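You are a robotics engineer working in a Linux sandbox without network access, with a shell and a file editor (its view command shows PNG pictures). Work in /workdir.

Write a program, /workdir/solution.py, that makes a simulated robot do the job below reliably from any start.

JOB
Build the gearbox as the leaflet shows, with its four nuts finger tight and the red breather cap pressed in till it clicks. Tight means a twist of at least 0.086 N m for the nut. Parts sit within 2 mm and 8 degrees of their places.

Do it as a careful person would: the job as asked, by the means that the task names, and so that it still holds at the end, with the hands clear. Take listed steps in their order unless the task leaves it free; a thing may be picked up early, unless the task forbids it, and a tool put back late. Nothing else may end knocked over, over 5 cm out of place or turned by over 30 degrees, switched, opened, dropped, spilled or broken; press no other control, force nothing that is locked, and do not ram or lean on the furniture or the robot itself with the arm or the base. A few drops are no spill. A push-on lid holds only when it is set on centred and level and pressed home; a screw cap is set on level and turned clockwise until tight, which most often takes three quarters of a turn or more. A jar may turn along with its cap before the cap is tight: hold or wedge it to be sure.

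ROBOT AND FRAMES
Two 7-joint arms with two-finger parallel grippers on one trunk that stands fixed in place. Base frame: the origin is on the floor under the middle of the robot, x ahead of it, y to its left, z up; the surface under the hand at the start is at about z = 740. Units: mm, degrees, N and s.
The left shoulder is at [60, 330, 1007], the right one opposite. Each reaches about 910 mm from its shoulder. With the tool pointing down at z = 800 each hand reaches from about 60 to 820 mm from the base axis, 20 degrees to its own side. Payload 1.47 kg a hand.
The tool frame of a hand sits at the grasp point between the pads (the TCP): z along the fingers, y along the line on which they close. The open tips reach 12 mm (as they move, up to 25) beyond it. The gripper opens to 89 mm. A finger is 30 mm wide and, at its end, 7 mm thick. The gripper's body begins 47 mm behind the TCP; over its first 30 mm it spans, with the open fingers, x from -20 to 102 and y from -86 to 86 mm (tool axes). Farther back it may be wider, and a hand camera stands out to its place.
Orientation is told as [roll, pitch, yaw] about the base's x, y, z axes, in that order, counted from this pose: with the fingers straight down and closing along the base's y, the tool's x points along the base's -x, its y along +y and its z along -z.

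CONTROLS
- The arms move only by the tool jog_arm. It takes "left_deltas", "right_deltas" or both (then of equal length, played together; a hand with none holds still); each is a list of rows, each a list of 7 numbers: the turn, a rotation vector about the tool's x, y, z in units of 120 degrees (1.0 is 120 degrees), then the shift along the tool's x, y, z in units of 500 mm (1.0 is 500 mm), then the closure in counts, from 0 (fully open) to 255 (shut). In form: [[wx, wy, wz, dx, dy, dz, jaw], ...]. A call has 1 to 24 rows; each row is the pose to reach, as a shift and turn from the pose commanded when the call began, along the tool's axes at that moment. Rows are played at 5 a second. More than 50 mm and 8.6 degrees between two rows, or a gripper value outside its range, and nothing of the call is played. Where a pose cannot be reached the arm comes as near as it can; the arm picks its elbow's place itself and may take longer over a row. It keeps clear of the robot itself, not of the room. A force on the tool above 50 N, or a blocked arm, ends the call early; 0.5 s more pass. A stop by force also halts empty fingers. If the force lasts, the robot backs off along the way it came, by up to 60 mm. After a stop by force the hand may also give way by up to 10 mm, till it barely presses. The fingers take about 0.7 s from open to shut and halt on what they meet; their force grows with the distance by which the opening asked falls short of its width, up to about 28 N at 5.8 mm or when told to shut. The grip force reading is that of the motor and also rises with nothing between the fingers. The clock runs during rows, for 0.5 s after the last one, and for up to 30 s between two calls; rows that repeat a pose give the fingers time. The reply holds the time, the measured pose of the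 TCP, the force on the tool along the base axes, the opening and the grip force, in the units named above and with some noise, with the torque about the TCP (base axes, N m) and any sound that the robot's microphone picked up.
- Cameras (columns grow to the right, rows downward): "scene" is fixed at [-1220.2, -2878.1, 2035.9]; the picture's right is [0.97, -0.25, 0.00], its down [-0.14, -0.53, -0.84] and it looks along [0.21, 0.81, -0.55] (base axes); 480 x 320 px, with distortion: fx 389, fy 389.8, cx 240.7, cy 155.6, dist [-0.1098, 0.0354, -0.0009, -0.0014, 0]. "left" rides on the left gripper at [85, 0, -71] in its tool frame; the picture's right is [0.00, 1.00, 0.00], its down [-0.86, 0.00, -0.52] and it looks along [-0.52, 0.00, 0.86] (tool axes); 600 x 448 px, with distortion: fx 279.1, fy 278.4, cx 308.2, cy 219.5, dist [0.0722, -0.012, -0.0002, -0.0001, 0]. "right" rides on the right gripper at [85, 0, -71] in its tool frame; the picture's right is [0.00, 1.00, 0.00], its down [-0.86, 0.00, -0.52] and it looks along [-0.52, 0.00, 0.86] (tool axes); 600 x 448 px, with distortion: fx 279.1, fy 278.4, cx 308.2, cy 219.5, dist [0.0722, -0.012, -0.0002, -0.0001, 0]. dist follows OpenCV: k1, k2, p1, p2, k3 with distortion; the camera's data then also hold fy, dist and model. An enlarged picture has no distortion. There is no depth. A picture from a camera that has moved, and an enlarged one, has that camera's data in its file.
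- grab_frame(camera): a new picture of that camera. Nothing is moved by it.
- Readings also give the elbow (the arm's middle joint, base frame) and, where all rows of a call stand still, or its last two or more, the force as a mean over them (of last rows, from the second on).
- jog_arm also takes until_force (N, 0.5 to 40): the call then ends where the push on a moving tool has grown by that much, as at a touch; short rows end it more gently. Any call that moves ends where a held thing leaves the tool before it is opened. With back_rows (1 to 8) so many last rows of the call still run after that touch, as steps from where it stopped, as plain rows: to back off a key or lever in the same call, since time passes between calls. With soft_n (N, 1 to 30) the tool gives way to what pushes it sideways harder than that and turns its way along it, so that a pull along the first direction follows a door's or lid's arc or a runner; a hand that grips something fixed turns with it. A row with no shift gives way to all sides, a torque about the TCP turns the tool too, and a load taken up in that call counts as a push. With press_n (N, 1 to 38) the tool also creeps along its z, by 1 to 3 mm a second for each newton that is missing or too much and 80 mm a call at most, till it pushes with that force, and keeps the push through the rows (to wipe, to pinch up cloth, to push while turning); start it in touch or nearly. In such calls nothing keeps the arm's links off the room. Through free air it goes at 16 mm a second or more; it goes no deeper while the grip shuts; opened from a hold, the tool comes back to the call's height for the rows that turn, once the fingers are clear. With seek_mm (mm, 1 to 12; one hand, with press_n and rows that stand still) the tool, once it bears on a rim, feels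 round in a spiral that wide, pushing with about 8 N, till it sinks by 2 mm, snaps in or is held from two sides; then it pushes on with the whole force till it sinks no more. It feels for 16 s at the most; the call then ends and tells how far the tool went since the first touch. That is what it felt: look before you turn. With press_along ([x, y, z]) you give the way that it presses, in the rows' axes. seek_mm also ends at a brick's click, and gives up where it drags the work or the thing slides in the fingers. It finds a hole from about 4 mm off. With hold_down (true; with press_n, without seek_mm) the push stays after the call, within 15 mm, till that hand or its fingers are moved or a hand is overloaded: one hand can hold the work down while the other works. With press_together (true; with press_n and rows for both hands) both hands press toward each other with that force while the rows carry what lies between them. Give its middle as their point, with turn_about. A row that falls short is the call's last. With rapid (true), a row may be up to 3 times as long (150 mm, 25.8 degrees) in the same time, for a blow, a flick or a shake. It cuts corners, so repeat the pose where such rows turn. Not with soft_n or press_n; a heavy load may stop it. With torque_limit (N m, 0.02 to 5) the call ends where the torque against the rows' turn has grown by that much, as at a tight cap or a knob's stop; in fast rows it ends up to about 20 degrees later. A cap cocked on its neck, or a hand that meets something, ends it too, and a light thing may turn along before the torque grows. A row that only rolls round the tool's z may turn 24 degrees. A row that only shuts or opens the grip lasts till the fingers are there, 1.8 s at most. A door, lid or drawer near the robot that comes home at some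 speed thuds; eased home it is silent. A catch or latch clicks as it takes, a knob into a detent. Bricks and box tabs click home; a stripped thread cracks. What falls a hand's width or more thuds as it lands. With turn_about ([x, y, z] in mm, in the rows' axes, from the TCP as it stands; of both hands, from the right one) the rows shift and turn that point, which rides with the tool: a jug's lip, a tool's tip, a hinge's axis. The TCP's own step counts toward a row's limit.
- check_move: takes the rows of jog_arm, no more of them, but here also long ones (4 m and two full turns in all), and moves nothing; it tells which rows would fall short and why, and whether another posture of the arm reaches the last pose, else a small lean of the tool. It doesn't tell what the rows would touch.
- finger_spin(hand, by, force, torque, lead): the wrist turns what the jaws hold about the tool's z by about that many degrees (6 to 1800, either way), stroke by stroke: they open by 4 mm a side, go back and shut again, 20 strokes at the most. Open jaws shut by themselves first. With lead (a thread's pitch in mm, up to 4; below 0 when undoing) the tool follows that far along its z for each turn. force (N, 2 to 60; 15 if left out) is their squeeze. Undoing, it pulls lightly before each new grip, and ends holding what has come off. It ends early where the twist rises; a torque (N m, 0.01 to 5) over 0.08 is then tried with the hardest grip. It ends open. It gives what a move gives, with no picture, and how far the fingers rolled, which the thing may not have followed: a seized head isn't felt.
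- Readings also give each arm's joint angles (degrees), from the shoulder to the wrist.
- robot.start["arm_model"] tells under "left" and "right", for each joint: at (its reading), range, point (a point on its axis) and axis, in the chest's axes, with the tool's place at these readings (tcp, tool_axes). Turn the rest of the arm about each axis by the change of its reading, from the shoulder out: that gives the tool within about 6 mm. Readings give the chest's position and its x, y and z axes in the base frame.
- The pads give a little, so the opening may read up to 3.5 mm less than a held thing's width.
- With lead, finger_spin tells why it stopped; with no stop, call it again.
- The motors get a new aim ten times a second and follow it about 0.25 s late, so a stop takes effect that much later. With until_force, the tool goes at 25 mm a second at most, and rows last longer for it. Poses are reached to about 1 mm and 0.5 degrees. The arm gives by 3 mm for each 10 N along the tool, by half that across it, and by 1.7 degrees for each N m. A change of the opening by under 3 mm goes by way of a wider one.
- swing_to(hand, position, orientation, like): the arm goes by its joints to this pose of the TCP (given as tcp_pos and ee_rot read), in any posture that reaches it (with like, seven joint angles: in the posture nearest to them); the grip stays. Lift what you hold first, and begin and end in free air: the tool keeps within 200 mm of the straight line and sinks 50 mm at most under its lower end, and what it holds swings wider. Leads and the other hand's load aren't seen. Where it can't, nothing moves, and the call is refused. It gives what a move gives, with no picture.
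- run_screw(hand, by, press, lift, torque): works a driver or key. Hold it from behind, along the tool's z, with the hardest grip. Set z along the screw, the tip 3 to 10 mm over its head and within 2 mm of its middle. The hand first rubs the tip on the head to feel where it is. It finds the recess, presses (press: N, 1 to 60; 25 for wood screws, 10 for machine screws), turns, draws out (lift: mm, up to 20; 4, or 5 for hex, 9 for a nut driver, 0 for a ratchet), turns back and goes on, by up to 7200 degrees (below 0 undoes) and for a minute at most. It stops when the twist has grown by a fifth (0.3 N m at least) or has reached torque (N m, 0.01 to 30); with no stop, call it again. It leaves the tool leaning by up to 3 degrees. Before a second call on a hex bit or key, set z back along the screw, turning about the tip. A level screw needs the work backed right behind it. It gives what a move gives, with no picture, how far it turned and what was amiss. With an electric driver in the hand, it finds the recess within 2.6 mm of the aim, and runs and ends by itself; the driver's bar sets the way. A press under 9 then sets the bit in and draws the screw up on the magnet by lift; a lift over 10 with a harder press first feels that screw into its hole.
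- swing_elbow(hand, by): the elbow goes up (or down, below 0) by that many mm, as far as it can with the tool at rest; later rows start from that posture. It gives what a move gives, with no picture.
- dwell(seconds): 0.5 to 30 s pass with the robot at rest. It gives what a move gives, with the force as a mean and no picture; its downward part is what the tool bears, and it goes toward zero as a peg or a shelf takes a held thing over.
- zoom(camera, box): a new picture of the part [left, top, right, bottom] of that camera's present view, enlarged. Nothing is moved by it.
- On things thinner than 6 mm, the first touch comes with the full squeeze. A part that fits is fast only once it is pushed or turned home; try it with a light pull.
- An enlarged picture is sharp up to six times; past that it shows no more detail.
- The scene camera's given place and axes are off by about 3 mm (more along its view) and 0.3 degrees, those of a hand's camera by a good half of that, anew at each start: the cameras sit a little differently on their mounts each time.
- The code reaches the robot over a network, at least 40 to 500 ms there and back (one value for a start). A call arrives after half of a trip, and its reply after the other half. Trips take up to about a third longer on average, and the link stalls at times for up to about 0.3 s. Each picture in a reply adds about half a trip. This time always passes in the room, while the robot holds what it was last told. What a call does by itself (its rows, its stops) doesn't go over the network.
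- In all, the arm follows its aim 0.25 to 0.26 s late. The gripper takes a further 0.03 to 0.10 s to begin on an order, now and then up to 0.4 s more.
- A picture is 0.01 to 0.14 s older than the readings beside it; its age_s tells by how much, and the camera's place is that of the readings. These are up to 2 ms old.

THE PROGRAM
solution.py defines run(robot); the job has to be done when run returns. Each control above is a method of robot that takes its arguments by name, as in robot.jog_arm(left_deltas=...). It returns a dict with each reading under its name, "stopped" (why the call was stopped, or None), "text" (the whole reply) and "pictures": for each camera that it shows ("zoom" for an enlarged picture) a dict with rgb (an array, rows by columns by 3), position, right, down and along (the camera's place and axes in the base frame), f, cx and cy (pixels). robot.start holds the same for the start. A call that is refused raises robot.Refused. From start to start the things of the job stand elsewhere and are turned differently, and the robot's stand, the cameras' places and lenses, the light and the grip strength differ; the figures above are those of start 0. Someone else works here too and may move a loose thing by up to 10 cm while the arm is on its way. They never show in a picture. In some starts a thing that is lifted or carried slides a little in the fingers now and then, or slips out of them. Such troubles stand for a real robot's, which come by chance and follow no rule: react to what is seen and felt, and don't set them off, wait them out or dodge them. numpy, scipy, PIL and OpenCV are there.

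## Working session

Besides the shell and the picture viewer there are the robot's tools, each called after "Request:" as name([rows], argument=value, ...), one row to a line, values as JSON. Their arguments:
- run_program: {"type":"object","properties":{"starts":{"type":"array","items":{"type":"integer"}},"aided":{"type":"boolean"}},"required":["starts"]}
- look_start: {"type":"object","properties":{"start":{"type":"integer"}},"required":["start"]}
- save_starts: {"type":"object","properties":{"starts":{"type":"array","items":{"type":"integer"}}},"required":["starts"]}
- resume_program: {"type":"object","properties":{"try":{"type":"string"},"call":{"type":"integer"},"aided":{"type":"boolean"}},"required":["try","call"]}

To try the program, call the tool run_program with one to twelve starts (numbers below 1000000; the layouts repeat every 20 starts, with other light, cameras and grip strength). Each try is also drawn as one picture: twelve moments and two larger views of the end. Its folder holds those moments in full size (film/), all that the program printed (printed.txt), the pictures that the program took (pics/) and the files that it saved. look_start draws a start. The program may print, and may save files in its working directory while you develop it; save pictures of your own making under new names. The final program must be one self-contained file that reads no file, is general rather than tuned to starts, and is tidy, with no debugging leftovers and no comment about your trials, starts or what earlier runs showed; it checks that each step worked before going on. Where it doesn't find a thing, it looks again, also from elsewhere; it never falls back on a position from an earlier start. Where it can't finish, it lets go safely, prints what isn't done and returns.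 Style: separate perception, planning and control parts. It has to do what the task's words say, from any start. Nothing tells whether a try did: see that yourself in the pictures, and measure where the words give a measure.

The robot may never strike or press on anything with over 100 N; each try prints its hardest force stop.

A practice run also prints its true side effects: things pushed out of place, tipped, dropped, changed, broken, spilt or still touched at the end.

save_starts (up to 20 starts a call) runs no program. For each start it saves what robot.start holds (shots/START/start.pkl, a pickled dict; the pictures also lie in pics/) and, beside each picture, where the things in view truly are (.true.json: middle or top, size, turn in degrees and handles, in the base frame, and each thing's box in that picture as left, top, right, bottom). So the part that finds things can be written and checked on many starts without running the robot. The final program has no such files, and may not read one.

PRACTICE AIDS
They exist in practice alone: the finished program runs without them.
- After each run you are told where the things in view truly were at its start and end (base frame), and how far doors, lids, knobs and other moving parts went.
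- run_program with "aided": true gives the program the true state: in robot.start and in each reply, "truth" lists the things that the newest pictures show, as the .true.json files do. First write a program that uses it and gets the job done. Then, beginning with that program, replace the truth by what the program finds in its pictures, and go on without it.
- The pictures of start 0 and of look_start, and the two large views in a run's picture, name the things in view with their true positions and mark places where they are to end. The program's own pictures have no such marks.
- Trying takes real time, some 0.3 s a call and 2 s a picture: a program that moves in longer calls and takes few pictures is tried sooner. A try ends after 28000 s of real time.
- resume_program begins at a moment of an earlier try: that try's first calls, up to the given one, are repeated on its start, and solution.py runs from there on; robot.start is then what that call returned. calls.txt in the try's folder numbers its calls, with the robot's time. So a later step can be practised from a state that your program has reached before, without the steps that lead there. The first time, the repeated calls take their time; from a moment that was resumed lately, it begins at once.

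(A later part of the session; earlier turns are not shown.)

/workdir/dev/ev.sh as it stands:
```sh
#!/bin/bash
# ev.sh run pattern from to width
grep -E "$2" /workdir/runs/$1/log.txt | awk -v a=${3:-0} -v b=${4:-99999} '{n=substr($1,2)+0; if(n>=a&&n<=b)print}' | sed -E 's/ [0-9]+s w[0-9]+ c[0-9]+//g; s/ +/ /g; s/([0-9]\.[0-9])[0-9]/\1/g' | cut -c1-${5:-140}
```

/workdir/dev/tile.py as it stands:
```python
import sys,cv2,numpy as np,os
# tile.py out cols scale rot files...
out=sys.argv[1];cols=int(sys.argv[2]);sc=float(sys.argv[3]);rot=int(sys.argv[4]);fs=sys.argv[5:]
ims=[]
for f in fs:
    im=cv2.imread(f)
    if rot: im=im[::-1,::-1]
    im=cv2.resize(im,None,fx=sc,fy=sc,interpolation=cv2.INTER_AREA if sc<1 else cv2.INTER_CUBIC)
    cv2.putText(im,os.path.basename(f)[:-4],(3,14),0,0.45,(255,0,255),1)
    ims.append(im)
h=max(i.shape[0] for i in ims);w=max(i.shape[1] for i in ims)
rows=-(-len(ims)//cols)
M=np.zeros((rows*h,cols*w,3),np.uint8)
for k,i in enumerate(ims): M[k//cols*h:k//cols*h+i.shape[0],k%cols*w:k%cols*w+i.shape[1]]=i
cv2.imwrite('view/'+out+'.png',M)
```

Request:
run_program(starts=[60,61,62,63,64,65,66,67,68,69,70,79])

```text
start 60: the program ran to its end; ended at 3082 s after 1220 calls; force stops 0; side effects: none; picture: runs/020_start60/film.png
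truly, at the start (base frame, mm): ball bearing middle [647.0, -216.0, 744.0], turned 9.0 degrees; ball bearing middle [632.0, -80.0, 744.0], turned -167.0 degrees; ball bearing middle [459.0, -100.0, 744.0], turned -138.0 degrees; ball bearing middle [570.0, -125.0, 744.0], turned -53.0 degrees; ball bearing middle [588.0, -420.0, 744.0], turned -32.0 degrees; ball bearing middle [481.0, -191.0, 744.0], turned -95.0 degrees; pinion shaft middle [361.0, 238.0, 782.0], turned 67.0 degrees; short shaft middle [433.0, 145.0, 779.0], turned -94.0 degrees; long shaft middle [446.0, 310.0, 787.0], turned -94.0 degrees; large gear middle [785.0, -308.0, 750.0], turned 35.0 degrees; small gear middle [690.0, -6.0, 750.0], turned 174.0 degrees; large gear middle [531.0, -333.0, 750.0], turned 146.0 degrees; gearbox cover middle [657.0, 401.0, 763.0], turned -110.0 degrees; nut middle [429.0, 73.0, 746.0], turned -173.0 degrees; nut middle [640.0, 9.0, 746.0], turned 50.0 degrees; breather cap middle [695.0, 44.0, 751.0], turned 128.0 degrees
truly, at the end (base frame, mm): ball bearing middle [538.0, 57.0, 808.0], turned 31.0 degrees; ball bearing middle [538.0, 15.0, 808.0], turned 15.0 degrees; gearbox cover middle [538.0, 51.0, 789.0], turned -91.0 degrees; breather cap middle [569.0, 36.0, 808.0], turned 139.0 degrees; shaft block middle [439.0, 227.0, 746.0], turned -94.0 degrees
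lower output bearing: the ball bearing slipped out of the fingers
lower output bearing: the fingers missed the ball bearing
lower output bearing: the ball bearing slipped out of the fingers
lower output bearing: the ball bearing slipped out of the fingers
small gear: the small gear slipped out of the fingers
nut 2: the nut slipped out of the fingers
The gearbox is built: the nuts are tight and the breather cap is home.

start 61: the program ran to its end; ended at 1845 s after 895 calls; force stops 0; side effects: none; picture: runs/020_start61/film.png
truly, at the start (base frame, mm): ball bearing middle [426.0, -76.0, 744.0], turned 143.0 degrees; ball bearing middle [682.0, -162.0, 744.0], turned 123.0 degrees; ball bearing middle [620.0, -100.0, 744.0], turned 48.0 degrees; ball bearing middle [696.0, 69.0, 744.0], turned 67.0 degrees; ball bearing middle [707.0, -63.0, 744.0], turned -72.0 degrees; ball bearing middle [538.0, -111.0, 744.0], turned -94.0 degrees; pinion shaft middle [355.0, 195.0, 782.0], turned 165.0 degrees; short shaft middle [420.0, 215.0, 779.0], turned -98.0 degrees; long shaft middle [443.0, 378.0, 787.0], turned -98.0 degrees; large gear middle [563.0, -194.0, 750.0], turned -167.0 degrees; small gear middle [624.0, -264.0, 750.0], turned -177.0 degrees; large gear middle [400.0, -361.0, 750.0], turned -34.0 degrees; gearbox cover middle [577.0, 270.0, 763.0], turned -83.0 degrees; nut middle [704.0, 236.0, 746.0], turned 95.0 degrees; nut middle [441.0, -19.0, 746.0], turned 175.0 degrees; nut middle [490.0, -119.0, 746.0], turned 63.0 degrees
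truly, at the end (base frame, mm): ball bearing middle [551.0, 98.0, 808.0], turned 138.0 degrees; ball bearing middle [550.0, 56.0, 808.0], turned 142.0 degrees; ball bearing middle [550.0, 14.0, 808.0], turned -58.0 degrees; pinion shaft middle [551.0, 98.0, 789.0], turned -91.0 degrees; gearbox cover middle [550.0, 51.0, 789.0], turned -90.0 degrees; nut middle [584.0, 118.0, 810.0], turned 23.0 degrees; breather cap middle [581.0, 35.0, 808.0], turned -149.0 degrees; shaft block middle [432.0, 297.0, 746.0], turned -98.0 degrees
cover: the cover slipped out of the fingers
upper output bearing: the ball bearing slipped out of the fingers
The gearbox is built: the nuts are tight and the breather cap is home.

start 62: the program ran to its end; ended at 1238 s after 622 calls; force stops 0; side effects: none; picture: runs/020_start62/film.png
truly, at the start (base frame, mm): ball bearing middle [444.0, -163.0, 744.0], turned 49.0 degrees; ball bearing middle [614.0, -159.0, 744.0], turned -123.0 degrees; ball bearing middle [440.0, -89.0, 744.0], turned -134.0 degrees; ball bearing middle [692.0, -124.0, 744.0], turned 175.0 degrees; ball bearing middle [640.0, -79.0, 744.0], turned 87.0 degrees; pinion shaft middle [434.0, 145.0, 782.0], turned -179.0 degrees; short shaft middle [414.0, 207.0, 779.0], turned -80.0 degrees; long shaft middle [385.0, 370.0, 787.0], turned -80.0 degrees; large gear middle [415.0, 22.0, 750.0], turned -58.0 degrees; small gear middle [606.0, -324.0, 750.0], turned 125.0 degrees; large gear middle [425.0, -330.0, 750.0], turned -45.0 degrees; gearbox cover middle [604.0, 250.0, 763.0], turned 155.0 degrees; nut middle [630.0, -246.0, 746.0], turned 60.0 degrees; nut middle [684.0, -353.0, 746.0], turned 139.0 degrees; nut middle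 [521.0, -365.0, 746.0], turned 99.0 degrees; nut middle [641.0, -208.0, 746.0], turned -44.0 degrees
truly, at the end (base frame, mm): ball bearing middle [550.0, 8.0, 808.0], turned 51.0 degrees; ball bearing middle [550.0, -35.0, 808.0], turned 84.0 degrees; pinion shaft middle [550.0, 49.0, 789.0], turned -115.0 degrees; short shaft middle [550.0, 7.0, 781.0], turned -89.0 degrees; long shaft middle [550.0, -35.0, 789.0], turned -147.0 degrees; gearbox cover middle [550.0, 2.0, 789.0], turned -89.0 degrees; breather cap middle [581.0, -13.0, 808.0], turned -132.0 degrees; shaft block middle [399.0, 288.0, 746.0], turned -80.0 degrees
The gearbox is built: the nuts are tight and the breather cap is home.

start 63: the program ran to its end; ended at 1763 s after 1006 calls; force stops 0; side effects: none; picture: runs/020_start63/film.png
truly, at the start (base frame, mm): ball bearing middle [412.0, -201.0, 744.0], turned -11.0 degrees; ball bearing middle [386.0, 19.0, 744.0], turned 123.0 degrees; ball bearing middle [521.0, -278.0, 744.0], turned -8.0 degrees; ball bearing middle [463.0, -338.0, 744.0], turned 104.0 degrees; ball bearing middle [449.0, 159.0, 744.0], turned 63.0 degrees; ball bearing middle [492.0, -48.0, 744.0], turned -89.0 degrees; pinion shaft middle [511.0, 253.0, 782.0], turned 62.0 degrees; short shaft middle [399.0, 305.0, 779.0], turned -94.0 degrees; long shaft middle [410.0, 470.0, 787.0], turned -94.0 degrees; large gear middle [503.0, -121.0, 750.0], turned 159.0 degrees; small gear middle [701.0, -138.0, 750.0], turned -123.0 degrees; large gear middle [691.0, 20.0, 750.0], turned -32.0 degrees; gearbox cover middle [595.0, 413.0, 763.0], turned 15.0 degrees; nut middle [705.0, 133.0, 746.0], turned -135.0 degrees; nut middle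 [426.0, -115.0, 746.0], turned 101.0 degrees; nut middle [393.0, 103.0, 746.0], turned 51.0 degrees
truly, at the end (base frame, mm): ball bearing middle [550.0, 107.0, 808.0], turned 26.0 degrees; ball bearing middle [550.0, 65.0, 808.0], turned 152.0 degrees; ball bearing middle [550.0, 149.0, 751.0], turned 0.0 degrees; pinion shaft middle [550.0, 149.0, 789.0], turned 115.0 degrees; short shaft middle [550.0, 106.0, 781.0], turned -150.0 degrees; long shaft middle [549.0, 65.0, 789.0], turned -149.0 degrees; gearbox cover middle [550.0, 101.0, 789.0], turned -90.0 degrees; nut middle [516.0, 33.0, 810.0], turned 39.0 degrees; breather cap middle [581.0, 86.0, 808.0], turned -142.0 degrees; shaft block middle [405.0, 387.0, 746.0], turned -94.0 degrees
The gearbox is built: the nuts are tight and the breather cap is home.

start 64: the program ran to its end; ended at 1855 s after 876 calls; force stops 0; side effects: none; picture: runs/020_start64/film.png
truly, at the start (base frame, mm): ball bearing middle [346.0, -49.0, 744.0], turned -104.0 degrees; ball bearing middle [372.0, 106.0, 744.0], turned -108.0 degrees; ball bearing middle [478.0, -141.0, 744.0], turned -78.0 degrees; ball bearing middle [398.0, -67.0, 744.0], turned -15.0 degrees; ball bearing middle [413.0, -138.0, 744.0], turned -125.0 degrees; ball bearing middle [704.0, -268.0, 744.0], turned 84.0 degrees; pinion shaft middle [596.0, 171.0, 782.0], turned 166.0 degrees; short shaft middle [324.0, 237.0, 779.0], turned -92.0 degrees; long shaft middle [330.0, 402.0, 787.0], turned -92.0 degrees; large gear middle [382.0, -241.0, 750.0], turned 7.0 degrees; small gear middle [300.0, 5.0, 750.0], turned 28.0 degrees; large gear middle [518.0, -352.0, 750.0], turned 126.0 degrees; gearbox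 cover middle [580.0, 314.0, 763.0], turned -174.0 degrees; nut middle [652.0, -360.0, 746.0], turned -166.0 degrees; nut middle [657.0, -319.0, 746.0], turned 25.0 degrees; nut middle [466.0, -247.0, 746.0], turned -160.0 degrees
truly, at the end (base frame, mm): ball bearing middle [500.0, 56.0, 808.0], turned -129.0 degrees; ball bearing middle [500.0, 14.0, 808.0], turned 158.0 degrees; long shaft middle [500.0, 14.0, 789.0], turned -150.0 degrees; gearbox cover middle [500.0, 50.0, 789.0], turned -90.0 degrees; breather cap middle [531.0, 35.0, 808.0], turned 30.0 degrees; shaft block middle [327.0, 319.0, 746.0], turned -92.0 degrees
short shaft: the short shaft slipped out of the fingers
output large gear: the large gear slipped out of the fingers
output large gear: the large gear slipped out of the fingers
The gearbox is built: the nuts are tight and the breather cap is home.

start 65: the program ran to its end; ended at 1407 s after 714 calls; force stops 0; side effects: none; picture: runs/020_start65/film.png
truly, at the start (base frame, mm): ball bearing middle [328.0, -3.0, 744.0], turned -127.0 degrees; ball bearing middle [338.0, 87.0, 744.0], turned 85.0 degrees; ball bearing middle [525.0, -134.0, 744.0], turned -75.0 degrees; ball bearing middle [461.0, -147.0, 744.0], turned -20.0 degrees; ball bearing middle [348.0, -245.0, 744.0], turned -82.0 degrees; ball bearing middle [567.0, -322.0, 744.0], turned -71.0 degrees; pinion shaft middle [376.0, 292.0, 782.0], turned -3.0 degrees; large gear middle [318.0, -422.0, 750.0], turned 140.0 degrees; small gear middle [589.0, -92.0, 750.0], turned -96.0 degrees; large gear middle [708.0, -301.0, 750.0], turned 168.0 degrees; gearbox cover middle [613.0, 338.0, 763.0], turned 159.0 degrees; nut middle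 [586.0, 151.0, 746.0], turned -64.0 degrees; nut middle [481.0, -386.0, 746.0], turned 139.0 degrees; nut middle [346.0, -159.0, 746.0], turned -87.0 degrees; nut middle [585.0, -176.0, 746.0], turned 103.0 degrees; breather cap middle [456.0, 345.0, 751.0], turned 122.0 degrees
truly, at the end (base frame, mm): ball bearing middle [450.0, 6.0, 808.0], turned -64.0 degrees; ball bearing middle [449.0, -37.0, 808.0], turned -31.0 degrees; long shaft middle [449.0, -37.0, 789.0], turned -142.0 degrees; gearbox cover middle [449.0, 0.0, 789.0], turned -91.0 degrees; breather cap middle [480.0, -16.0, 808.0], turned 33.0 degrees; shaft block middle [294.0, 262.0, 746.0], turned -80.0 degrees
nut 2: the nut slipped out of the fingers
The gearbox is built: the nuts are tight and the breather cap is home.

start 66: the program ran to its end; ended at 1530 s after 712 calls; force stops 0; side effects: none; picture: runs/020_start66/film.png
truly, at the start (base frame, mm): ball bearing middle [626.0, 131.0, 744.0], turned 75.0 degrees; ball bearing middle [604.0, -150.0, 744.0], turned -23.0 degrees; ball bearing middle [454.0, -250.0, 744.0], turned -173.0 degrees; ball bearing middle [650.0, -321.0, 744.0], turned -82.0 degrees; ball bearing middle [589.0, -306.0, 744.0], turned -137.0 degrees; ball bearing middle [507.0, -243.0, 744.0], turned -4.0 degrees; pinion shaft middle [552.0, 312.0, 782.0], turned -129.0 degrees; short shaft middle [480.0, 177.0, 779.0], turned -90.0 degrees; long shaft middle [480.0, 342.0, 787.0], turned -90.0 degrees; large gear middle [723.0, -265.0, 750.0], turned -147.0 degrees; small gear middle [435.0, 8.0, 750.0], turned 81.0 degrees; large gear middle [581.0, -415.0, 750.0], turned 127.0 degrees; gearbox cover middle [686.0, 247.0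, 763.0], turned -152.0 degrees; nut middle [699.0, -75.0, 746.0], turned 76.0 degrees; nut middle [514.0, -15.0, 746.0], turned -38.0 degrees; nut middle [610.0, -209.0, 746.0], turned 24.0 degrees
truly, at the end (base frame, mm): ball bearing middle [602.0, 48.0, 751.0], turned 94.0 degrees; ball bearing middle [600.0, -35.0, 808.0], turned -37.0 degrees; ball bearing middle [601.0, 7.0, 808.0], turned -66.0 degrees; pinion shaft middle [602.0, 48.0, 789.0], turned -66.0 degrees; short shaft middle [601.0, 6.0, 781.0], turned -90.0 degrees; long shaft middle [600.0, -36.0, 789.0], turned -153.0 degrees; gearbox cover middle [601.0, 1.0, 789.0], turned -91.0 degrees; breather cap middle [632.0, -15.0, 808.0], turned -97.0 degrees; shaft block middle [480.0, 260.0, 746.0], turned -90.0 degrees
The gearbox is built: the nuts are tight and the breather cap is home.

start 67: the program ran to its end; ended at 1488 s after 662 calls; force stops 0; side effects: none; picture: runs/020_start67/film.png
truly, at the start (base frame, mm): ball bearing middle [422.0, -226.0, 744.0], turned -167.0 degrees; ball bearing middle [495.0, -456.0, 744.0], turned -23.0 degrees; ball bearing middle [484.0, -217.0, 744.0], turned -167.0 degrees; ball bearing middle [611.0, -247.0, 744.0], turned -4.0 degrees; ball bearing middle [632.0, -361.0, 744.0], turned 46.0 degrees; ball bearing middle [777.0, -314.0, 744.0], turned -32.0 degrees; pinion shaft middle [608.0, 440.0, 782.0], turned 120.0 degrees; short shaft middle [422.0, 263.0, 779.0], turned -95.0 degrees; long shaft middle [435.0, 427.0, 787.0], turned -95.0 degrees; large gear middle [619.0, -95.0, 750.0], turned 85.0 degrees; small gear middle [454.0, -35.0, 750.0], turned 178.0 degrees; large gear middle [718.0, -216.0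, 750.0], turned 76.0 degrees; gearbox cover middle [620.0, 274.0, 763.0], turned 81.0 degrees; nut middle [537.0, -78.0, 746.0], turned 79.0 degrees; nut middle [710.0, 158.0, 746.0], turned -92.0 degrees; nut middle [742.0, 4.0, 746.0], turned -26.0 degrees
truly, at the end (base frame, mm): ball bearing middle [550.0, 15.0, 808.0], turned 33.0 degrees; ball bearing middle [550.0, 57.0, 808.0], turned 52.0 degrees; pinion shaft middle [550.0, 99.0, 789.0], turned 166.0 degrees; short shaft middle [550.0, 57.0, 781.0], turned -149.0 degrees; long shaft middle [550.0, 15.0, 789.0], turned -149.0 degrees; gearbox cover middle [550.0, 51.0, 789.0], turned -90.0 degrees; breather cap middle [580.0, 36.0, 808.0], turned -61.0 degrees; shaft block middle [429.0, 345.0, 746.0], turned -95.0 degrees
The gearbox is built: the nuts are tight and the breather cap is home.

start 68: the program ran to its end; ended at 1451 s after 700 calls; force stops 0; side effects: none; picture: runs/020_start68/film.png
truly, at the start (base frame, mm): ball bearing middle [485.0, -238.0, 744.0], turned -58.0 degrees; ball bearing middle [314.0, -24.0, 744.0], turned 129.0 degrees; ball bearing middle [399.0, -74.0, 744.0], turned -89.0 degrees; ball bearing middle [613.0, -501.0, 744.0], turned -78.0 degrees; ball bearing middle [664.0, -397.0, 744.0], turned 90.0 degrees; ball bearing middle [650.0, -293.0, 744.0], turned -30.0 degrees; pinion shaft middle [302.0, 275.0, 782.0], turned -3.0 degrees; short shaft middle [372.0, 99.0, 779.0], turned -93.0 degrees; long shaft middle [381.0, 264.0, 787.0], turned -93.0 degrees; large gear middle [360.0, -316.0, 750.0], turned 172.0 degrees; small gear middle [629.0, -82.0, 750.0], turned -82.0 degrees; large gear middle [423.0, -422.0, 750.0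], turned 86.0 degrees; gearbox cover middle [530.0, 229.0, 763.0], turned 114.0 degrees; nut middle [591.0, -159.0, 746.0], turned -6.0 degrees; nut middle [587.0, 113.0, 746.0], turned 72.0 degrees; nut middle [524.0, -285.0, 746.0], turned -81.0 degrees
truly, at the end (base frame, mm): ball bearing middle [501.0, -86.0, 808.0], turned 1.0 degrees; ball bearing middle [501.0, -44.0, 808.0], turned 130.0 degrees; gearbox cover middle [501.0, -50.0, 789.0], turned -90.0 degrees; nut middle [534.0, 19.0, 810.0], turned 21.0 degrees; breather cap middle [532.0, -65.0, 808.0], turned -128.0 degrees; shaft block middle [376.0, 181.0, 746.0], turned -93.0 degrees
upper output bearing: the fingers missed the ball bearing
The gearbox is built: the nuts are tight and the breather cap is home.

start 69: the program ran to its end; ended at 1674 s after 788 calls; force stops 0; side effects: none; picture: runs/020_start69/film.png
truly, at the start (base frame, mm): ball bearing middle [230.0, -86.0, 744.0], turned 13.0 degrees; ball bearing middle [286.0, -59.0, 744.0], turned -128.0 degrees; ball bearing middle [274.0, -324.0, 744.0], turned -129.0 degrees; ball bearing middle [253.0, -248.0, 744.0], turned 163.0 degrees; ball bearing middle [479.0, -405.0, 744.0], turned 153.0 degrees; pinion shaft middle [262.0, 43.0, 782.0], turned -94.0 degrees; short shaft middle [412.0, 142.0, 779.0], turned -77.0 degrees; long shaft middle [376.0, 303.0, 787.0], turned -77.0 degrees; large gear middle [363.0, -379.0, 750.0], turned -77.0 degrees; small gear middle [506.0, 28.0, 750.0], turned 134.0 degrees; large gear middle [518.0, -259.0, 750.0], turned 123.0 degrees; gearbox cover middle [569.0, 274.0, 763.0], turned -137.0 degrees; nut middle [335.0, -300.0, 746.0], turned 61.0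 degrees; nut middle [327.0, -219.0, 746.0], turned 152.0 degrees; nut middle [525.0, -120.0, 746.0], turned 10.0 degrees; breather cap middle [471.0, 135.0, 751.0], turned 67.0 degrees
truly, at the end (base frame, mm): ball bearing middle [399.0, -44.0, 808.0], turned -148.0 degrees; ball bearing middle [399.0, -86.0, 808.0], turned -175.0 degrees; long shaft middle [399.0, -86.0, 789.0], turned -90.0 degrees; gearbox cover middle [399.0, -50.0, 789.0], turned -91.0 degrees; breather cap middle [430.0, -65.0, 808.0], turned -61.0 degrees; shaft block middle [394.0, 223.0, 746.0], turned -77.0 degrees
middle large gear: the large gear slipped out of the fingers
The gearbox is built: the nuts are tight and the breather cap is home.

start 70: the program ran to its end; ended at 1574 s after 755 calls; force stops 0; side effects: none; picture: runs/020_start70/film.png
truly, at the start (base frame, mm): ball bearing middle [548.0, -225.0, 744.0], turned -84.0 degrees; ball bearing middle [333.0, -93.0, 744.0], turned 11.0 degrees; ball bearing middle [354.0, -180.0, 744.0], turned -9.0 degrees; ball bearing middle [331.0, -263.0, 744.0], turned 167.0 degrees; ball bearing middle [461.0, -282.0, 744.0], turned -4.0 degrees; pinion shaft middle [370.0, 403.0, 782.0], turned -180.0 degrees; short shaft middle [311.0, 259.0, 779.0], turned -83.0 degrees; long shaft middle [290.0, 422.0, 787.0], turned -83.0 degrees; large gear middle [432.0, -135.0, 750.0], turned 44.0 degrees; small gear middle [342.0, -319.0, 750.0], turned -137.0 degrees; large gear middle [608.0, -358.0, 750.0], turned 47.0 degrees; gearbox cover middle [458.0, 248.0, 763.0], turned 45.0 degrees; nut middle [487.0, -46.0, 746.0], turned -152.0 degrees; shaft block middle [301.0, 341.0, 746.0], turned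 -83.0 degrees; gear case middle [400.0, 50.0, 778.0], turned -90.0 degrees; leaflet middle [704.0, 119.0, 873.0], turned -92.0 degrees
truly, at the end (base frame, mm): ball bearing middle [400.0, 98.0, 751.0], turned 145.0 degrees; ball bearing middle [400.0, 56.0, 808.0], turned -166.0 degrees; ball bearing middle [400.0, 14.0, 808.0], turned 33.0 degrees; pinion shaft middle [401.0, 98.0, 789.0], turned -142.0 degrees; large gear middle [400.0, 57.0, 767.0], turned 90.0 degrees; gearbox cover middle [401.0, 50.0, 789.0], turned -90.0 degrees; breather cap middle [432.0, 35.0, 808.0], turned 7.0 degrees; shaft block middle [300.0, 341.0, 746.0], turned -83.0 degrees
pinion shaft: something is in the way of the pinion shaft
cover: the fingers met something on the way to the cover
The gearbox is built: the nuts are tight and the breather cap is home.

start 79: the program ran to its end; ended at 1528 s after 711 calls; force stops 0; side effects: none; picture: runs/020_start79/film.png
truly, at the start (base frame, mm): ball bearing middle [553.0, -265.0, 744.0], turned -157.0 degrees; ball bearing middle [332.0, -163.0, 744.0], turned -36.0 degrees; ball bearing middle [294.0, -80.0, 744.0], turned -63.0 degrees; ball bearing middle [594.0, -397.0, 744.0], turned 67.0 degrees; ball bearing middle [411.0, 43.0, 744.0], turned 52.0 degrees; ball bearing middle [306.0, -305.0, 744.0], turned 18.0 degrees; pinion shaft middle [399.0, 105.0, 782.0], turned -46.0 degrees; short shaft middle [323.0, 63.0, 779.0], turned -87.0 degrees; long shaft middle [313.0, 228.0, 787.0], turned -87.0 degrees; large gear middle [558.0, -136.0, 750.0], turned -9.0 degrees; small gear middle [465.0, -356.0, 750.0], turned -61.0 degrees; large gear middle [447.0, -451.0, 750.0], turned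 11.0 degrees; gearbox cover middle [509.0, 111.0, 763.0], turned 90.0 degrees; nut middle [524.0, -392.0, 746.0], turned 47.0 degrees; nut middle [401.0, -268.0, 746.0], turned 55.0 degrees; nut middle [274.0, -419.0, 746.0], turned 86.0 degrees
truly, at the end (base frame, mm): ball bearing middle [449.0, -136.0, 808.0], turned 117.0 degrees; ball bearing middle [449.0, -94.0, 808.0], turned 43.0 degrees; long shaft middle [449.0, -136.0, 789.0], turned -88.0 degrees; gearbox cover middle [449.0, -100.0, 789.0], turned -91.0 degrees; breather cap middle [480.0, -115.0, 808.0], turned -27.0 degrees; shaft block middle [318.0, 146.0, 746.0], turned -87.0 degrees; gear case middle [449.0, -100.0, 777.0], turned -91.0 degrees
cover: the fingers missed the cover
The gearbox is built: the nuts are tight and the breather cap is home.
```

```bash
cd /workdir; cat dev/stats.py | head -40; python3 dev/stats.py 020 2>&1 | cut -c1-220 | head -40; grep -n -B7 SETBACK runs/020_start70/log.txt | sed -E 's/ +/ /g' | cut -c1-210; python3 dev/tile.py out 4 0.55 0 $(for s in 60 61 62 63 64 65 66 67 68 69 70 79; do ls runs/020_start$s/s*_track_cover.jpg | sort -V | tail -1; done)
```

```text
import sys,glob,re,numpy as np,collections
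np.set_printoptions(suppress=True,precision=2,linewidth=200)
S=collections.defaultdict(list)
num=lambda s:np.array([float(x) for x in re.findall(r'-?\d+\.?\d*',s)])
for f in sorted(sum((glob.glob(f'/workdir/runs/{a}*/log.txt') for a in sys.argv[1:]),[])):
    r=f.split('/')[-2].replace('_start',':');z=0;kind='';L=open(f).read().splitlines()
    for i,l in enumerate(L):
        m=re.match(r'\[(\d+) \d+s[^\]]*\] +(.*)',l)
        if not m: continue
        at=f'{r}@{m[1]}';t=m[2]
        if t.startswith('move'): z=num(t)[2]
        if t.startswith('gripped'): kind=re.match(r'gripped ([a-z ]+)',t)[1];first=True
        if t.startswith('inspect'): S['inspect '+('far ' if z>975 else 'near ')+re.match(r'inspect ([a-z ]+)',t)[1]].append((num(t)[-1],at))
        if t.startswith(('track','heading','studs','closer')): S[re.match(r'[a-z ]+',t)[0]].append((num(t)[-1],at))
        if t.startswith('verify'):
            k=re.match(r'verify ([a-z ]+)',t)[1].split();k=k[0]+k[-1] if 'bearing' in k else ' '.join(k)
            S['verify '+k].append((num(t)[-1],at));S['verify-dz '+k].append((-abs(num(t)[-5]),at))
        if t.startswith('held'):
            n=num(t);S['held '+kind].append((max(n[6],n[13]),at))
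for k in sorted(S):
    v=sorted(S[k]);print(k,len(v),'med',round(float(np.median([x for x,_ in v])),2),'low',*[f'{x}({a})' for x,a in v[:3]])
closer ball bearing  8 med 0.78 low 0.4(020:60@456) 0.43(020:60@280) 0.7(020:60@211)
closer cover  2 med 0.84 low 0.84(020:61@337) 0.84(020:66@95)
closer large gear  3 med 0.92 low 0.88(020:64@403) 0.92(020:64@472) 0.92(020:69@266)
closer nut  2 med 0.74 low 0.69(020:60@975) 0.8(020:65@487)
closer pinion shaft  1 med 0.9 low 0.9(020:61@97)
closer short shaft  1 med 0.75 low 0.75(020:64@236)
closer small gear  1 med 0.76 low 0.76(020:60@708)
heading long shaft  14 med 0.8 low 0.75(020:65@242) 0.76(020:68@238) 0.77(020:64@475)
heading pinion shaft  13 med 0.85 low 0.81(020:60@614) 0.82(020:61@213) 0.84(020:62@195)
heading short shaft  26 med 0.84 low 0.66(020:62@194) 0.67(020:65@201) 0.7(020:60@613)
heading small gear  14 med 0.83 low 0.77(020:79@237) 0.8(020:64@476) 0.81(020:61@254)
held ball bearing  156 med 0.9 low 0.44(020:60@382) 0.56(020:60@304) 0.64(020:60@498)
held breather cap  26 med 0.85 low 0.78(020:64@861) 0.79(020:60@1210) 0.8(020:61@880)
held cover  31 med 0.79 low 0.74(020:68@286) 0.75(020:64@502) 0.75(020:65@288)
held large gear  55 med 0.87 low 0.54(020:65@254) 0.79(020:65@215) 0.82(020:66@268)
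held long shaft  24 med 0.73 low 0.67(020:60@600) 0.67(020:62@186) 0.68(020:65@193)
held nut  106 med 0.89 low 0.78(020:65@365) 0.79(020:66@440) 0.79(020:66@444)
held pinion shaft  25 med 0.76 low 0.69(020:79@150) 0.7(020:65@156) 0.7(020:70@221)
held short shaft  27 med 0.74 low 0.62(020:64@243) 0.66(020:64@249) 0.66(020:64@265)
held small gear  25 med 0.81 low 0.73(020:60@643) 0.76(020:65@234) 0.76(020:68@230)
inspect far ball bearing  112 med 0.96 low 0.84(020:65@76) 0.86(020:69@58) 0.87(020:67@73)
inspect far breather cap  29 med 0.98 low 0.87(020:68@76) 0.9(020:69@236) 0.92(020:64@450)
inspect far cover  24 med 0.82 low 0.5(020:66@55) 0.73(020:68@60) 0.76(020:70@210)
inspect far large gear  38 med 0.9 low 0.82(020:67@78) 0.85(020:60@176) 0.86(020:60@418)
inspect far long shaft  18 med 0.85 low 0.76(020:64@216) 0.77(020:64@55) 0.8(020:65@55)
inspect far nut  117 med 0.75 low 0.08(020:61@58) 0.26(020:64@224) 0.28(020:64@219)
inspect far pinion shaft  23 med 0.82 low 0.05(020:63@58) 0.15(020:70@57) 0.2(020:79@61)
inspect far short shaft  17 med 0.84 low 0.73(020:70@209) 0.75(020:64@65) 0.76(020:62@61)
inspect far small gear  28 med 0.82 low 0.1(020:70@66) 0.11(020:64@377) 0.15(020:63@59)
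inspect near ball bearing  77 med 0.98 low 0.9(020:60@809) 0.9(020:65@88) 0.91(020:66@139)
inspect near breather cap  13 med 0.93 low 0.85(020:66@693) 0.87(020:64@857) 0.91(020:60@1186)
inspect near cover  18 med 0.78 low 0.67(020:64@498) 0.67(020:68@277) 0.74(020:65@284)
inspect near large gear  29 med 0.85 low 0.77(020:64@297) 0.8(020:67@200) 0.81(020:67@243)
inspect near long shaft  12 med 0.86 low 0.82(020:64@275) 0.83(020:68@180) 0.83(020:79@180)
inspect near nut  54 med 0.81 low 0.73(020:60@1118) 0.73(020:61@491) 0.73(020:62@401)
inspect near pinion shaft  13 med 0.86 low 0.82(020:64@150) 0.84(020:67@146) 0.84(020:79@146)
inspect near short shaft  13 med 0.88 low 0.81(020:64@256) 0.86(020:62@161) 0.86(020:63@169)
inspect near small gear  13 med 0.83 low 0.76(020:61@236) 0.78(020:64@318) 0.8(020:65@225)
studs  100 med 0.58 low 0.02(020:65@348) 0.03(020:66@343) 0.04(020:63@345)
track cover  100 med 0.72 low 0.51(020:62@408) 0.54(020:67@289) 0.55(020:68@302)
121-[146 289s w601 c51] move left [370.46 402.9 877.07 0. -0. 159.9 ] miss [ 0.54 -0.1 0.23 0.3 -0.1 0.2 ]
122-[148 294s w607 c51] gripped pinion shaft 11.5 27.5 [-0.36 -0.6 0.14 -0.3 0.1 -0.3 ]
123-[149 294s w611 c51] held [-0.06 0.05 0. 0.29 -0.15 -0.51] 0.76 [ 0.28 -0.04 -0.55 0.49 -0.87 0.17] 0.77
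124-[150 298s w616 c51] move left [370.46 402.9 911.22 0. -0. 159.9 ] miss [ 0.34 0.9 -0.32 -0.3 0.1 -0.3 ]
125-[150 298s w616 c51] carry [399.72 97.91 805.76 -0. -0. 172.92] 3.34
126-[151 301s w620 c51] move left [399.72 97.91 911.22 -0. -0. 172.92] miss [-0.82 -1.01 0.28 0.2 -0.1 -0.12]
127-[152 301s w624 c52] track gear case [ 0.16 -0.18 -0.09] 0.85
128:[153 306s w630 c52] SETBACK pinion shaft something is in the way of the pinion shaft
--
276-[321 637s w1195 c106] track gear case [ 0.1 -0.12 -0. ] 0.7
277-[321 637s w1195 c106] plan cover left [453.76 243.56 803.8 0. 0. 213.39] 49.3 6.5 direct
278-[322 640s w1198 c106] move right [400. 49.77 980. 0. 0. -90.02] miss [ 1.9 -0.17 0.9 -0.1 0.1 -0.18]
279-[324 648s w1206 c106] move left [453.76 243.56 874.88 0. 0. 213.39] miss [-0.46 -0.16 -0.68 -0.3 0.1 -0.09]
280-[325 648s w1213 c110] inspect cover [458.18 248.2 740. ] 135.34 moved [0.21 0.37] fit 0.78
281-[325 648s w1213 c110] plan cover left [453.96 243.93 803.8 0. 0. 213.34] 49.3 6.49 direct
282-[326 654s w1217 c110] move left [453.96 243.93 874.88 0. 0. 213.34] miss [-0.66 -0.53 -0.68 -0.3 0.1 -0.04]
283:[327 658s w1222 c110] SETBACK cover the fingers met something on the way to the cover
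```

View /workdir/view/out.png

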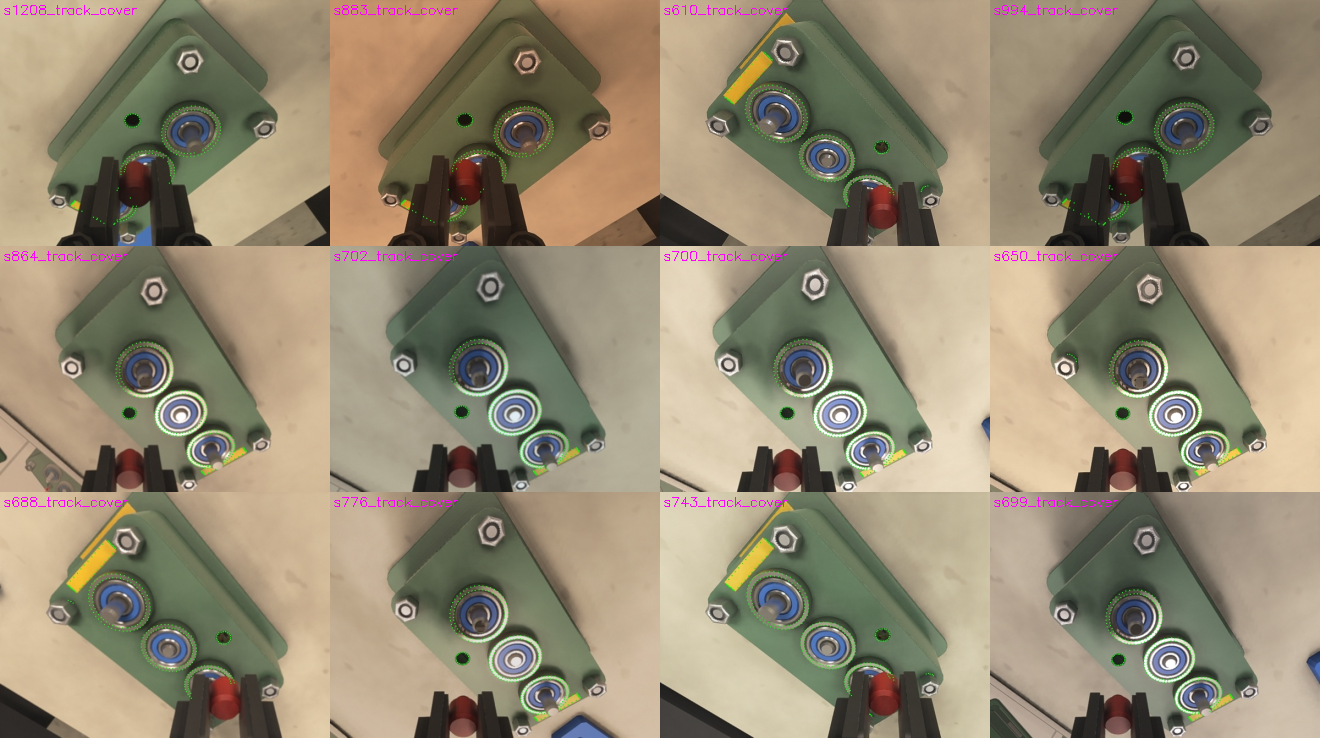

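```bash
cd /workdir && cat dev/rp.sh; dev/rp.sh 020_start70 150 156 | cut -c1-520; echo; dev/rp.sh 020_start70 326 328 | cut -c1-520; dev/ev.sh 020_start70 "cover" 327 420 160;  dev/ev.sh 020_start63 "SURVEYED|verify|leads" 0 2000 110
```

```text
#!/bin/bash
awk -v a=${2:-0} -v b=${3:-9999} '{n=$1+0; if(n>=a&&n<=b)print}' /workdir/runs/$1/replies.txt | sed -E 's/joint angles: \[[^]]*\] \| //; s/elbow: \[[^]]*\]//; s/wrist_force/F/; s/ft_torque/T/; s/gripper_force/g/; s/mean force/mF/; s/tcp_pos/p/; s/ee_rot/r/; s/; the commanded pose now lies.*got//; s/ \| / /g; s/(right|left)_deltas/\1/' | cut -c1-${4:-420}
150 jog_arm {'left': (10, 255)} clock: 298.0 p: [370.8, 403.8, 910.9] r: [-0.3, 0.1, 159.6] F: [-0.6, 1.2, -0.6] mF: [0.01, -0.16, -1.03] T: [0.0, 0.0, 0.01] width: 8.9 g: 27.7  left joints allow a turn about the tool's z of: [190.0, -260.0]
151 jog_arm {'left': (12, 255)} clock: 301.2 p: [398.9, 96.9, 911.5] r: [0.2, -0.1, 172.8] F: [-0.1, 0.4, -1.0] mF: [-0.18, 0.16, -0.88] T: [-0.02, 0.01, 0.07] width: 8.9 g: 28.4  left joints allow a turn about the tool's z of: [200.0, -190.0]
152 zoom {'camera': 'left', 'box': [247, 59, 522, 265]} 2.21 times; it has an f, cx and cy of its own
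153 jog_arm {'left': (18, 255), 'until_force': 4} clock: 305.6 p: [399.9, 98.0, 845.1] r: [0.1, 0.3, 172.3] F: [-0.5, -1.2, 0.8] T: [-0.04, -0.03, 0.0] width: 8.9 g: 27.6  left joints allow a turn about the tool's z of: [200.0, -140.0] stopped in row 15 (left hand): the force on the tool changed by as much as was asked
154 jog_arm {'left': (8, 255)} clock: 307.9 p: [399.2, 98.2, 911.1] r: [0.0, 0.3, 172.3] F: [0.8, -0.7, -1.0] mF: [0.04, 0.02, -0.81] T: [-0.02, 0.04, 0.0] width: 8.9 g: 27.9  left joints allow a turn about the tool's z of: [200.0, -190.0]
155 jog_arm {'left': (11, 255)} clock: 311.1 p: [400.0, 361.0, 912.2] r: [-0.1, 0.2, 150.0] F: [0.4, 0.2, -0.9] mF: [-0.01, 0.41, -0.7] T: [-0.02, 0.03, -0.02] width: 8.9 g: 27.5  left joints allow a turn about the tool's z of: [140.0, -260.0]
156 jog_arm {'left': (21, 255), 'until_force': 4} clock: 315.3 p: [400.4, 359.6, 837.9] r: [-0.1, 0.3, 149.6] F: [0.6, -0.1, -0.8] T: [0.02, -0.05, -0.01] width: 8.9 g: 28.0  left joints allow a turn about the tool's z of: [140.0, -260.0] stopped in row 17 (left hand): the force on the tool changed by as much as was asked

326 jog_arm {'left': (4, 114)} clock: 653.6 p: [453.3, 243.4, 874.2] r: [-0.3, 0.1, -146.7] F: [0.4, -0.7, 0.5] mF: [-0.07, -0.03, -0.18] T: [0.0, -0.01, -0.03] width: 48.8 g: 0.1  left joints allow a turn about the tool's z of: [220.0, -170.0]
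327 jog_arm {'left': (17, 114), 'until_force': 4} clock: 657.5 p: [454.2, 244.2, 810.0] r: [0.1, -0.2, -146.7] F: [-0.1, -0.7, 0.5] T: [-0.01, 0.0, 0.0] width: 48.8 g: 0.0  left joints allow a turn about the tool's z of: [260.0, -120.0] stopped in row 16 (left hand): the force on the tool changed by as much as was asked
328 jog_arm {'left': (1, 104)} clock: 658.9 p: [454.2, 244.1, 810.0] r: [0.1, -0.2, -146.7] F: [-0.4, -0.2, -0.7] mF: [-0.16, 0.09, 0.25] T: [0.0, -0.03, -0.02] width: 52.7 g: 0.0  left joints allow a turn about the tool's z of: [260.0, -120.0]
[327] SETBACK cover the fingers met something on the way to the cover
[357] marked cover 0.8 [np.float32(0.3), np.float32(0.0)] [516.8 263.2 740. ] 135.0
[373] inspect cover [516.2 263.6 740. ] 135.0 moved [-0.5 0.4] fit 0.8
[375] plan cover left [512. 259.3 803.8 -0. 0. 213.0] 49.3 6.4 direct
[377] inspect cover [516.2 264.2 740. ] 135.0 moved [-0.0 0.6] fit 0.7
[377] plan cover left [511.9 259.9 803.8 0. -0. 213.0] 49.3 6.4 direct
[380] gripped cover 37.7 28.0 [ 0.1 -0.5 0.3 -0. 0. 0.0]
[390] verify cover [ 0.3 0.2 -0.0 0.0 0.7 -0.0] fit 0.7
[401] track cover [0.7 0.1 0.1] 0.5
[85] SURVEYED 18 missing []
[107] verify lower input bearing [-0.2 -0.3 -0.7 0.5 -0.0 2.2] fit 1.0
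[129] verify lower middle bearing [-0.1 -0.0 -0.2 -0.2 -0.2 2.1] fit 0.9
[151] verify lower output bearing [-0.0 -0. -0.7 0.2 -0.0 2.5] fit 1.0
[167] verify pinion shaft [0.2 0.0 0.6 0.2 0.1 0.0] fit 0.9
[183] verify short shaft [ 0.1 -0.1 1.3 0.0 0.2 0.7] fit 0.8
[199] verify long shaft [ 0.1 -0.0 1.7 0.3 0.2 2.1] fit 0.8
[234] verify middle large gear [-0.0 -0.0 -1.4 0.2 -0.0 -0.0] fit 0.9
[255] verify small gear [ 0.0 -0.0 -0.2 -0.0 -0.3 0.1] fit 0.8
[275] verify output large gear [ 0.1 0.0 1.1 0.1 -0.0 0.0] fit 0.8
[294] verify cover [ 0.2 0.2 0.0 -0.0 0.6 -0.2] fit 0.8
[316] verify upper input bearing [ 0.2 -0.0 0.6 -0.1 0.1 1.4] fit 0.9
[336] verify upper middle bearing [ 0.1 -0.0 0.0 -0.2 0.1 0.2] fit 0.9
[356] verify upper output bearing [ 0.1 -0.1 1.1 -0.0 0.2 4.3] fit 0.8
[503] verify nut 1 [ 0.0 0.4 1. -0.7 0.0 6.9] fit 0.9
[606] verify nut 2 [ 0.0 0.1 -1. -0.3 0.7 4.6] fit 0.8
[837] verify nut 3 [ 0.0 -0.0 -0.7 0.1 0.7 8.2] fit 0.9
[983] verify nut 4 [ 0.0 -0.3 0.6 0.1 -0.0 8. ] fit 0.9
[1002] verify breather cap [-0.0 -0.1 0.1 0.1 0.0 -7.5] fit 0.9
```

```bash
cd /workdir && dev/ev.sh 020_start63 "stroke|tighten|insert|gripped" 606 837 175 | awk '/tighten/{printf "%s:%s ", $3,$4; next}{print "\n"$0}' | grep -v '^$' | cut -c1-190; python3 - <<'EOF'
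import glob,re
for f in sorted(glob.glob('/workdir/runs/020_*/log.txt')):
    out=[];tot=0;n=0;tw=[];last=0
    for l in open(f):
        t=l.split('] ',1)[-1].split()
        if not t: continue
        if t[0]=='stroke': tot+=float(t[2])+last;last=0;n+=1;tw=[]
        if t[0]=='tighten': last=float(t[1]);tw.append(round(float(t[2])))
        if t[0]=='verify' and t[1]=='nut': out.append(f'{tot+last:.0f}/{n}/{tw[-3:]}');tot=n=last=0
    print(f[-14:-8],*out)
EOF
```

```text
[613] gripped nut 13.0 20.4 [ 0.8 -1.0 0.1 -0.1 -0.2 0.2]
[621] insert [-0.5 0.0 -0.4 0.2 0.0 0.1] [ 1.1 0.3 -0.7] False
[622] stroke 71.3 120.0 [-0.1 0.2 0.3 0.1 0.2 0.2] [ 1.9 2. -0.5] 0.0 12.7 None
[624] stroke 70.9 120.0 [-0.0 0.0 -0.0 0.1 0.0 0.1] [ 1.6 2.4 -0.1] -0.0 13.0 None
[626] stroke 70.5 120.0 [-0.0 0.2 0.8 0.0 0.1 -0.0] [ 2. -0.2 0.2] -0.0 13.1 None
[628] stroke 70.1 120.0 [-0.0 0.2 0.6 0.1 0.2 0.0] [-0.4 1.1 -0.3] 0.0 12.9 None
[630] stroke 69.6 120.0 [ 0.2 -0.0 0.4 -0.0 0.1 -0.1] [-2.3 0.3 1.2] -0.0 12.9 None
[632] stroke 69.2 120.0 [-0.1 0.1 0.0 0.0 0.3 -0.2] [ 2. 2.3 -0.7] 0.0 13.4 None
[634] stroke 68.8 120.0 [0.2 0.7 1.0 0.0 0.3 0.1] [ 1.6 1.8 -0.8] -0.0 13.4 None
[636] stroke 68.4 120.0 [-0.0 -0.0 -0.1 0.0 0.1 -0.0] [2.3 0.7 0.4] 0.0 13.4 None
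[638] stroke 68.0 120.0 [-0.4 -0.8 0.5 0.1 -0.0 -0.2] [ 1.7 -2.4 -0.4] -0.0 12.9 None
[640] stroke 67.6 120.0 [-0.3 -0.4 1.3 0.0 -0.0 -0.1] [-0.3 -1.9 3.8] 0.0 12.9 None
[642] stroke 67.1 120.0 [-0.3 -0.2 1.1 0.1 0.2 0.1] [ 0.7 -2.2 2.3] 0.0 12.9 None
[644] stroke 66.7 120.0 [-0.7 -0.9 1.4 0.2 -0.0 -0.3] [-0.5 -4.1 4. ] 0.0 12.9 None
[646] stroke 66.3 120.0 [-0.2 -0.2 0.4 0.1 0.1 -0.0] [ 0.1 -2.7 0.3] -0.0 12.9 None
[648] stroke 65.9 120.0 [-0.1 -0.0 0.1 0.0 -0.0 -0.0] [ 0.4 -3.2 0.3] 0.0 12.9 None
[650] stroke 65.5 120.0 [-0.3 -0.9 0.4 0.0 -0.1 0.1] [-0.4 -3.3 1.3] -0.0 12.9 None
[652] stroke 65.1 120.0 [-0.4 -0.8 0.3 0.2 -0.2 -0.0] [ 1. -3.8 1.1] 0.0 13.0 None
[654] stroke 64.6 120.0 [-0.6 -1.1 0.5 0.0 -0.2 0.1] [-0.8 -5. 3.7] 0.0 13.2 None
[656] stroke 64.2 120.0 [-0.3 -0.5 0.8 0.1 -0.0 -0.0] [-0.4 -3.3 2.8] 0.0 12.8 None
[658] stroke 63.8 10.7 [-0.6 0.1 0.1 0.0 -0.0 0.0] [-0.9 -0.3 0.6] -0.0 13.0 stopped in row 3 (right hand): the torque grew by the amount asked; the commanded pose is now the 
4:53.6 8:83.2 12:82.0 16:74.7 20:88.4 24:92.4 28:51.0 32:74.0 36:22.3 40:6.8 
[700] stroke 63.8 28.5 [-0.1 -0.0 -0.0 0.2 0.2 0.0] [0.3 0. 0.9] -0.0 13.0 stopped in row 8 (right hand): the torque grew by the amount asked; the commanded pose is now the me
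4:114.0 8:85.0 12:99.4 16:87.3 20:65.5 24:54.4 28:22.8 32:2.1 36:-6.8 40:-23.6 
[742] stroke 63.8 22.3 [-0.3 -0.2 1.4 0.4 0.0 0.0] [-0.3 2. 1. ] -0.0 13.2 stopped in row 5 (right hand): the torque grew by the amount asked; the commanded pose is now the me
4:71.9 8:105.3 12:92.1 16:90.3 20:64.7 24:63.7 28:35.7 32:-1.5 36:9.3 40:-38.6 
[784] stroke 63.8 21.5 [ 0.0 -0.7 0.9 0.4 0.0 0.1] [0.4 2.1 0.5] 0.0 13.3 stopped in row 5 (right hand): the torque grew by the amount asked; the commanded pose is now the mea
4:118.0 8:79.4 12:81.0 16:84.3 20:74.9 24:59.6 28:-5.7 32:-2.3 36:-7.1 40:-24.5 
[826] stroke 63.8 21.0 [-0.4 0.0 2.0 0.5 0.1 0.0] [-0.1 1.2 1.4] -0.0 13.2 stopped in row 5 (right hand): the torque grew by the amount asked; the commanded pose is now the me
4:87.9 8:129.6 
tart60 2184/19/[36, 129, 106] 2183/19/[59, 117, 126] 2187/19/[94, 113, 127] 2184/19/[71, 96, 130]
tart61 2249/20/[122, 112] 2182/19/[63, 111, 102] 2311/21/[149, 124] 2183/19/[50, 96, 114]
tart62 2184/19/[50, 86, 149] 2181/19/[87, 87, 148] 2184/19/[43, 117, 122] 2183/19/[59, 85, 152]
tart63 2308/21/[119, 118] 2245/20/[136, 91] 2432/23/[88, 130] 2334/21/[136, 104]
tart64 2193/19/[97, 93, 124] 2185/19/[93, 111, 118] 2183/19/[47, 118, 118] 2183/19/[47, 110, 100]
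tart65 2185/19/[65, 98, 166] 2181/19/[36, 111, 155] 2184/19/[56, 93, 123] 2185/19/[100, 89, 132]
tart66 2189/19/[82, 126, 137] 2182/19/[39, 95, 120] 2196/19/[92, 104, 116] 2192/19/[92, 111, 122]
tart67 2212/19/[68, 81, 131] 2182/19/[73, 96, 133] 2184/19/[47, 89, 128] 2185/19/[71, 106, 157]
tart68 2188/19/[74, 111, 109] 2185/19/[69, 130, 108] 2186/19/[89, 105, 142] 2184/19/[65, 101, 128]
tart69 2250/20/[116, 117] 2185/19/[82, 117, 119] 2250/20/[122, 89] 2187/19/[78, 114, 106]
tart70 2187/19/[84, 108, 167] 2300/20/[76, 100, 123] 2188/19/[58, 110, 132] 2184/19/[22, 108, 125]
tart79 2189/19/[79, 111, 118] 2184/19/[87, 94, 117] 2185/19/[66, 134, 150] 2186/19/[106, 100, 126]
```

```bash
cd /workdir && for d in runs/01[4-9]_* runs/020_*; do [ -f $d/log.txt ] && grep -m1 "gripped ball" $d/log.txt | awk -v d=${d#runs/} '{print $9, d}'; done | sort -n | awk '{printf "%s(%s) ", $1, $2}' | sed 's/_start/:/g'; echo; for s in 61 63 69 70; do echo == $s; dev/ev.sh 020_start$s "stroke.*stopped|tighten|verify nut" 0 9999 175 | awk '/tighten/{printf "%d ", $4; next}/stroke/{printf "\n  (%s) ",$4;next}{printf "  <%s%s>",$3,$4}'; echo; done; grep -h -o "heard[^|]*" runs/020_*/replies.txt | cut -c1-60 | sort | uniq -c | sort -rn | head
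```

```text
20.4(020:63) 22.9(019:54) 23.1(018:54) 23.3(017:54) 24.1(020:69) 24.9(020:61) 25.3(016:51) 25.8(017:59) 26.0(018:59) 26.0(019:59) 26.8(018:40) 27.2(020:68) 27.3(017:40) 27.4(020:79) 27.5(017:52) 27.5(017:56) 27.5(019:44) 27.6(017:48) 27.6(019:55) 27.6(020:60) 27.6(020:64) 27.6(020:65) 27.6(020:67) 27.7(018:48) 27.7(019:56) 27.7(020:62) 27.8(018:52) 27.8(018:55) 27.8(019:42) 27.8(019:52) 27.9(016:52) 27.9(017:58) 27.9(018:42) 27.9(018:56) 27.9(018:57) 27.9(018:58) 27.9(019:43) 27.9(019:48) 27.9(019:58) 27.9(020:70) 28.0(016:41) 28.0(017:50) 28.0(019:50) 28.0(020:66) 28.1(016:42) 28.1(016:46) 28.1(017:44) 28.1(018:50) 28.1(019:41) 28.2(016:45) 28.2(016:49) 28.2(016:50) 28.2(016:53) 28.3(017:55) 28.4(016:43) 28.4(016:47) 28.4(017:42) 28.5(018:44) 28.6(017:57) 
== 61

  (12.0) 49 95 114 94 112 93 76 48 10 24 
  (29.4) 122 111   <nut1>
  (10.3) 63 110 102   <nut2>
  (11.9) 67 89 103 97 85 99 57 63 18 9 
  (27.6) 103 101 84 79 83 74 31 11 -15 -33 
  (23.1) 149 124   <nut3>
  (11.1) 50 96 113   <nut4>
== 63

  (10.1) 53 78 83 70 84 55 69 40 29 14 
  (28.2) 94 81 78 107 68 50 21 19 -2 -14 
  (21.4) 119 118   <nut1>
  (9.7) 71 86 87 85 87 94 79 26 19 10 
  (27.5) 135 90   <nut2>
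  (10.7) 53 83 82 74 88 92 51 74 22 6 
  (28.5) 114 85 99 87 65 54 22 2 -6 -23 
  (22.3) 71 105 92 90 64 63 35 -1 9 -38 
  (21.5) 118 79 81 84 74 59 -5 -2 -7 -24 
  (21.0) 87 129   <nut3>
  (36.0) 79 79 93 94 59 77 99 47 70 49 
  (29.3) 66 73 86 92 73 60 75 29 -2 -11 
  (20.3) 136 104   <nut4>
== 69

  (11.6) 42 69 125 68 92 88 105 51 34 41 
  (29.8) 116 117   <nut1>
  (9.4) 53 81 116 119   <nut2>
  (11.8) 69 89 116 79 84 83 110 76 33 -18 
  (30.5) 122 88   <nut3>
  (10.9) 39 78 113 106   <nut4>
== 70

  (7.0) 51 78 84 107 166   <nut1>
  (7.8) 75 100 122   <nut2>
  (11.6) 47 58 109 131   <nut3>
  (11.5) 21 107 124   <nut4>
     12 heard: snap
      2 heard: thud 
```

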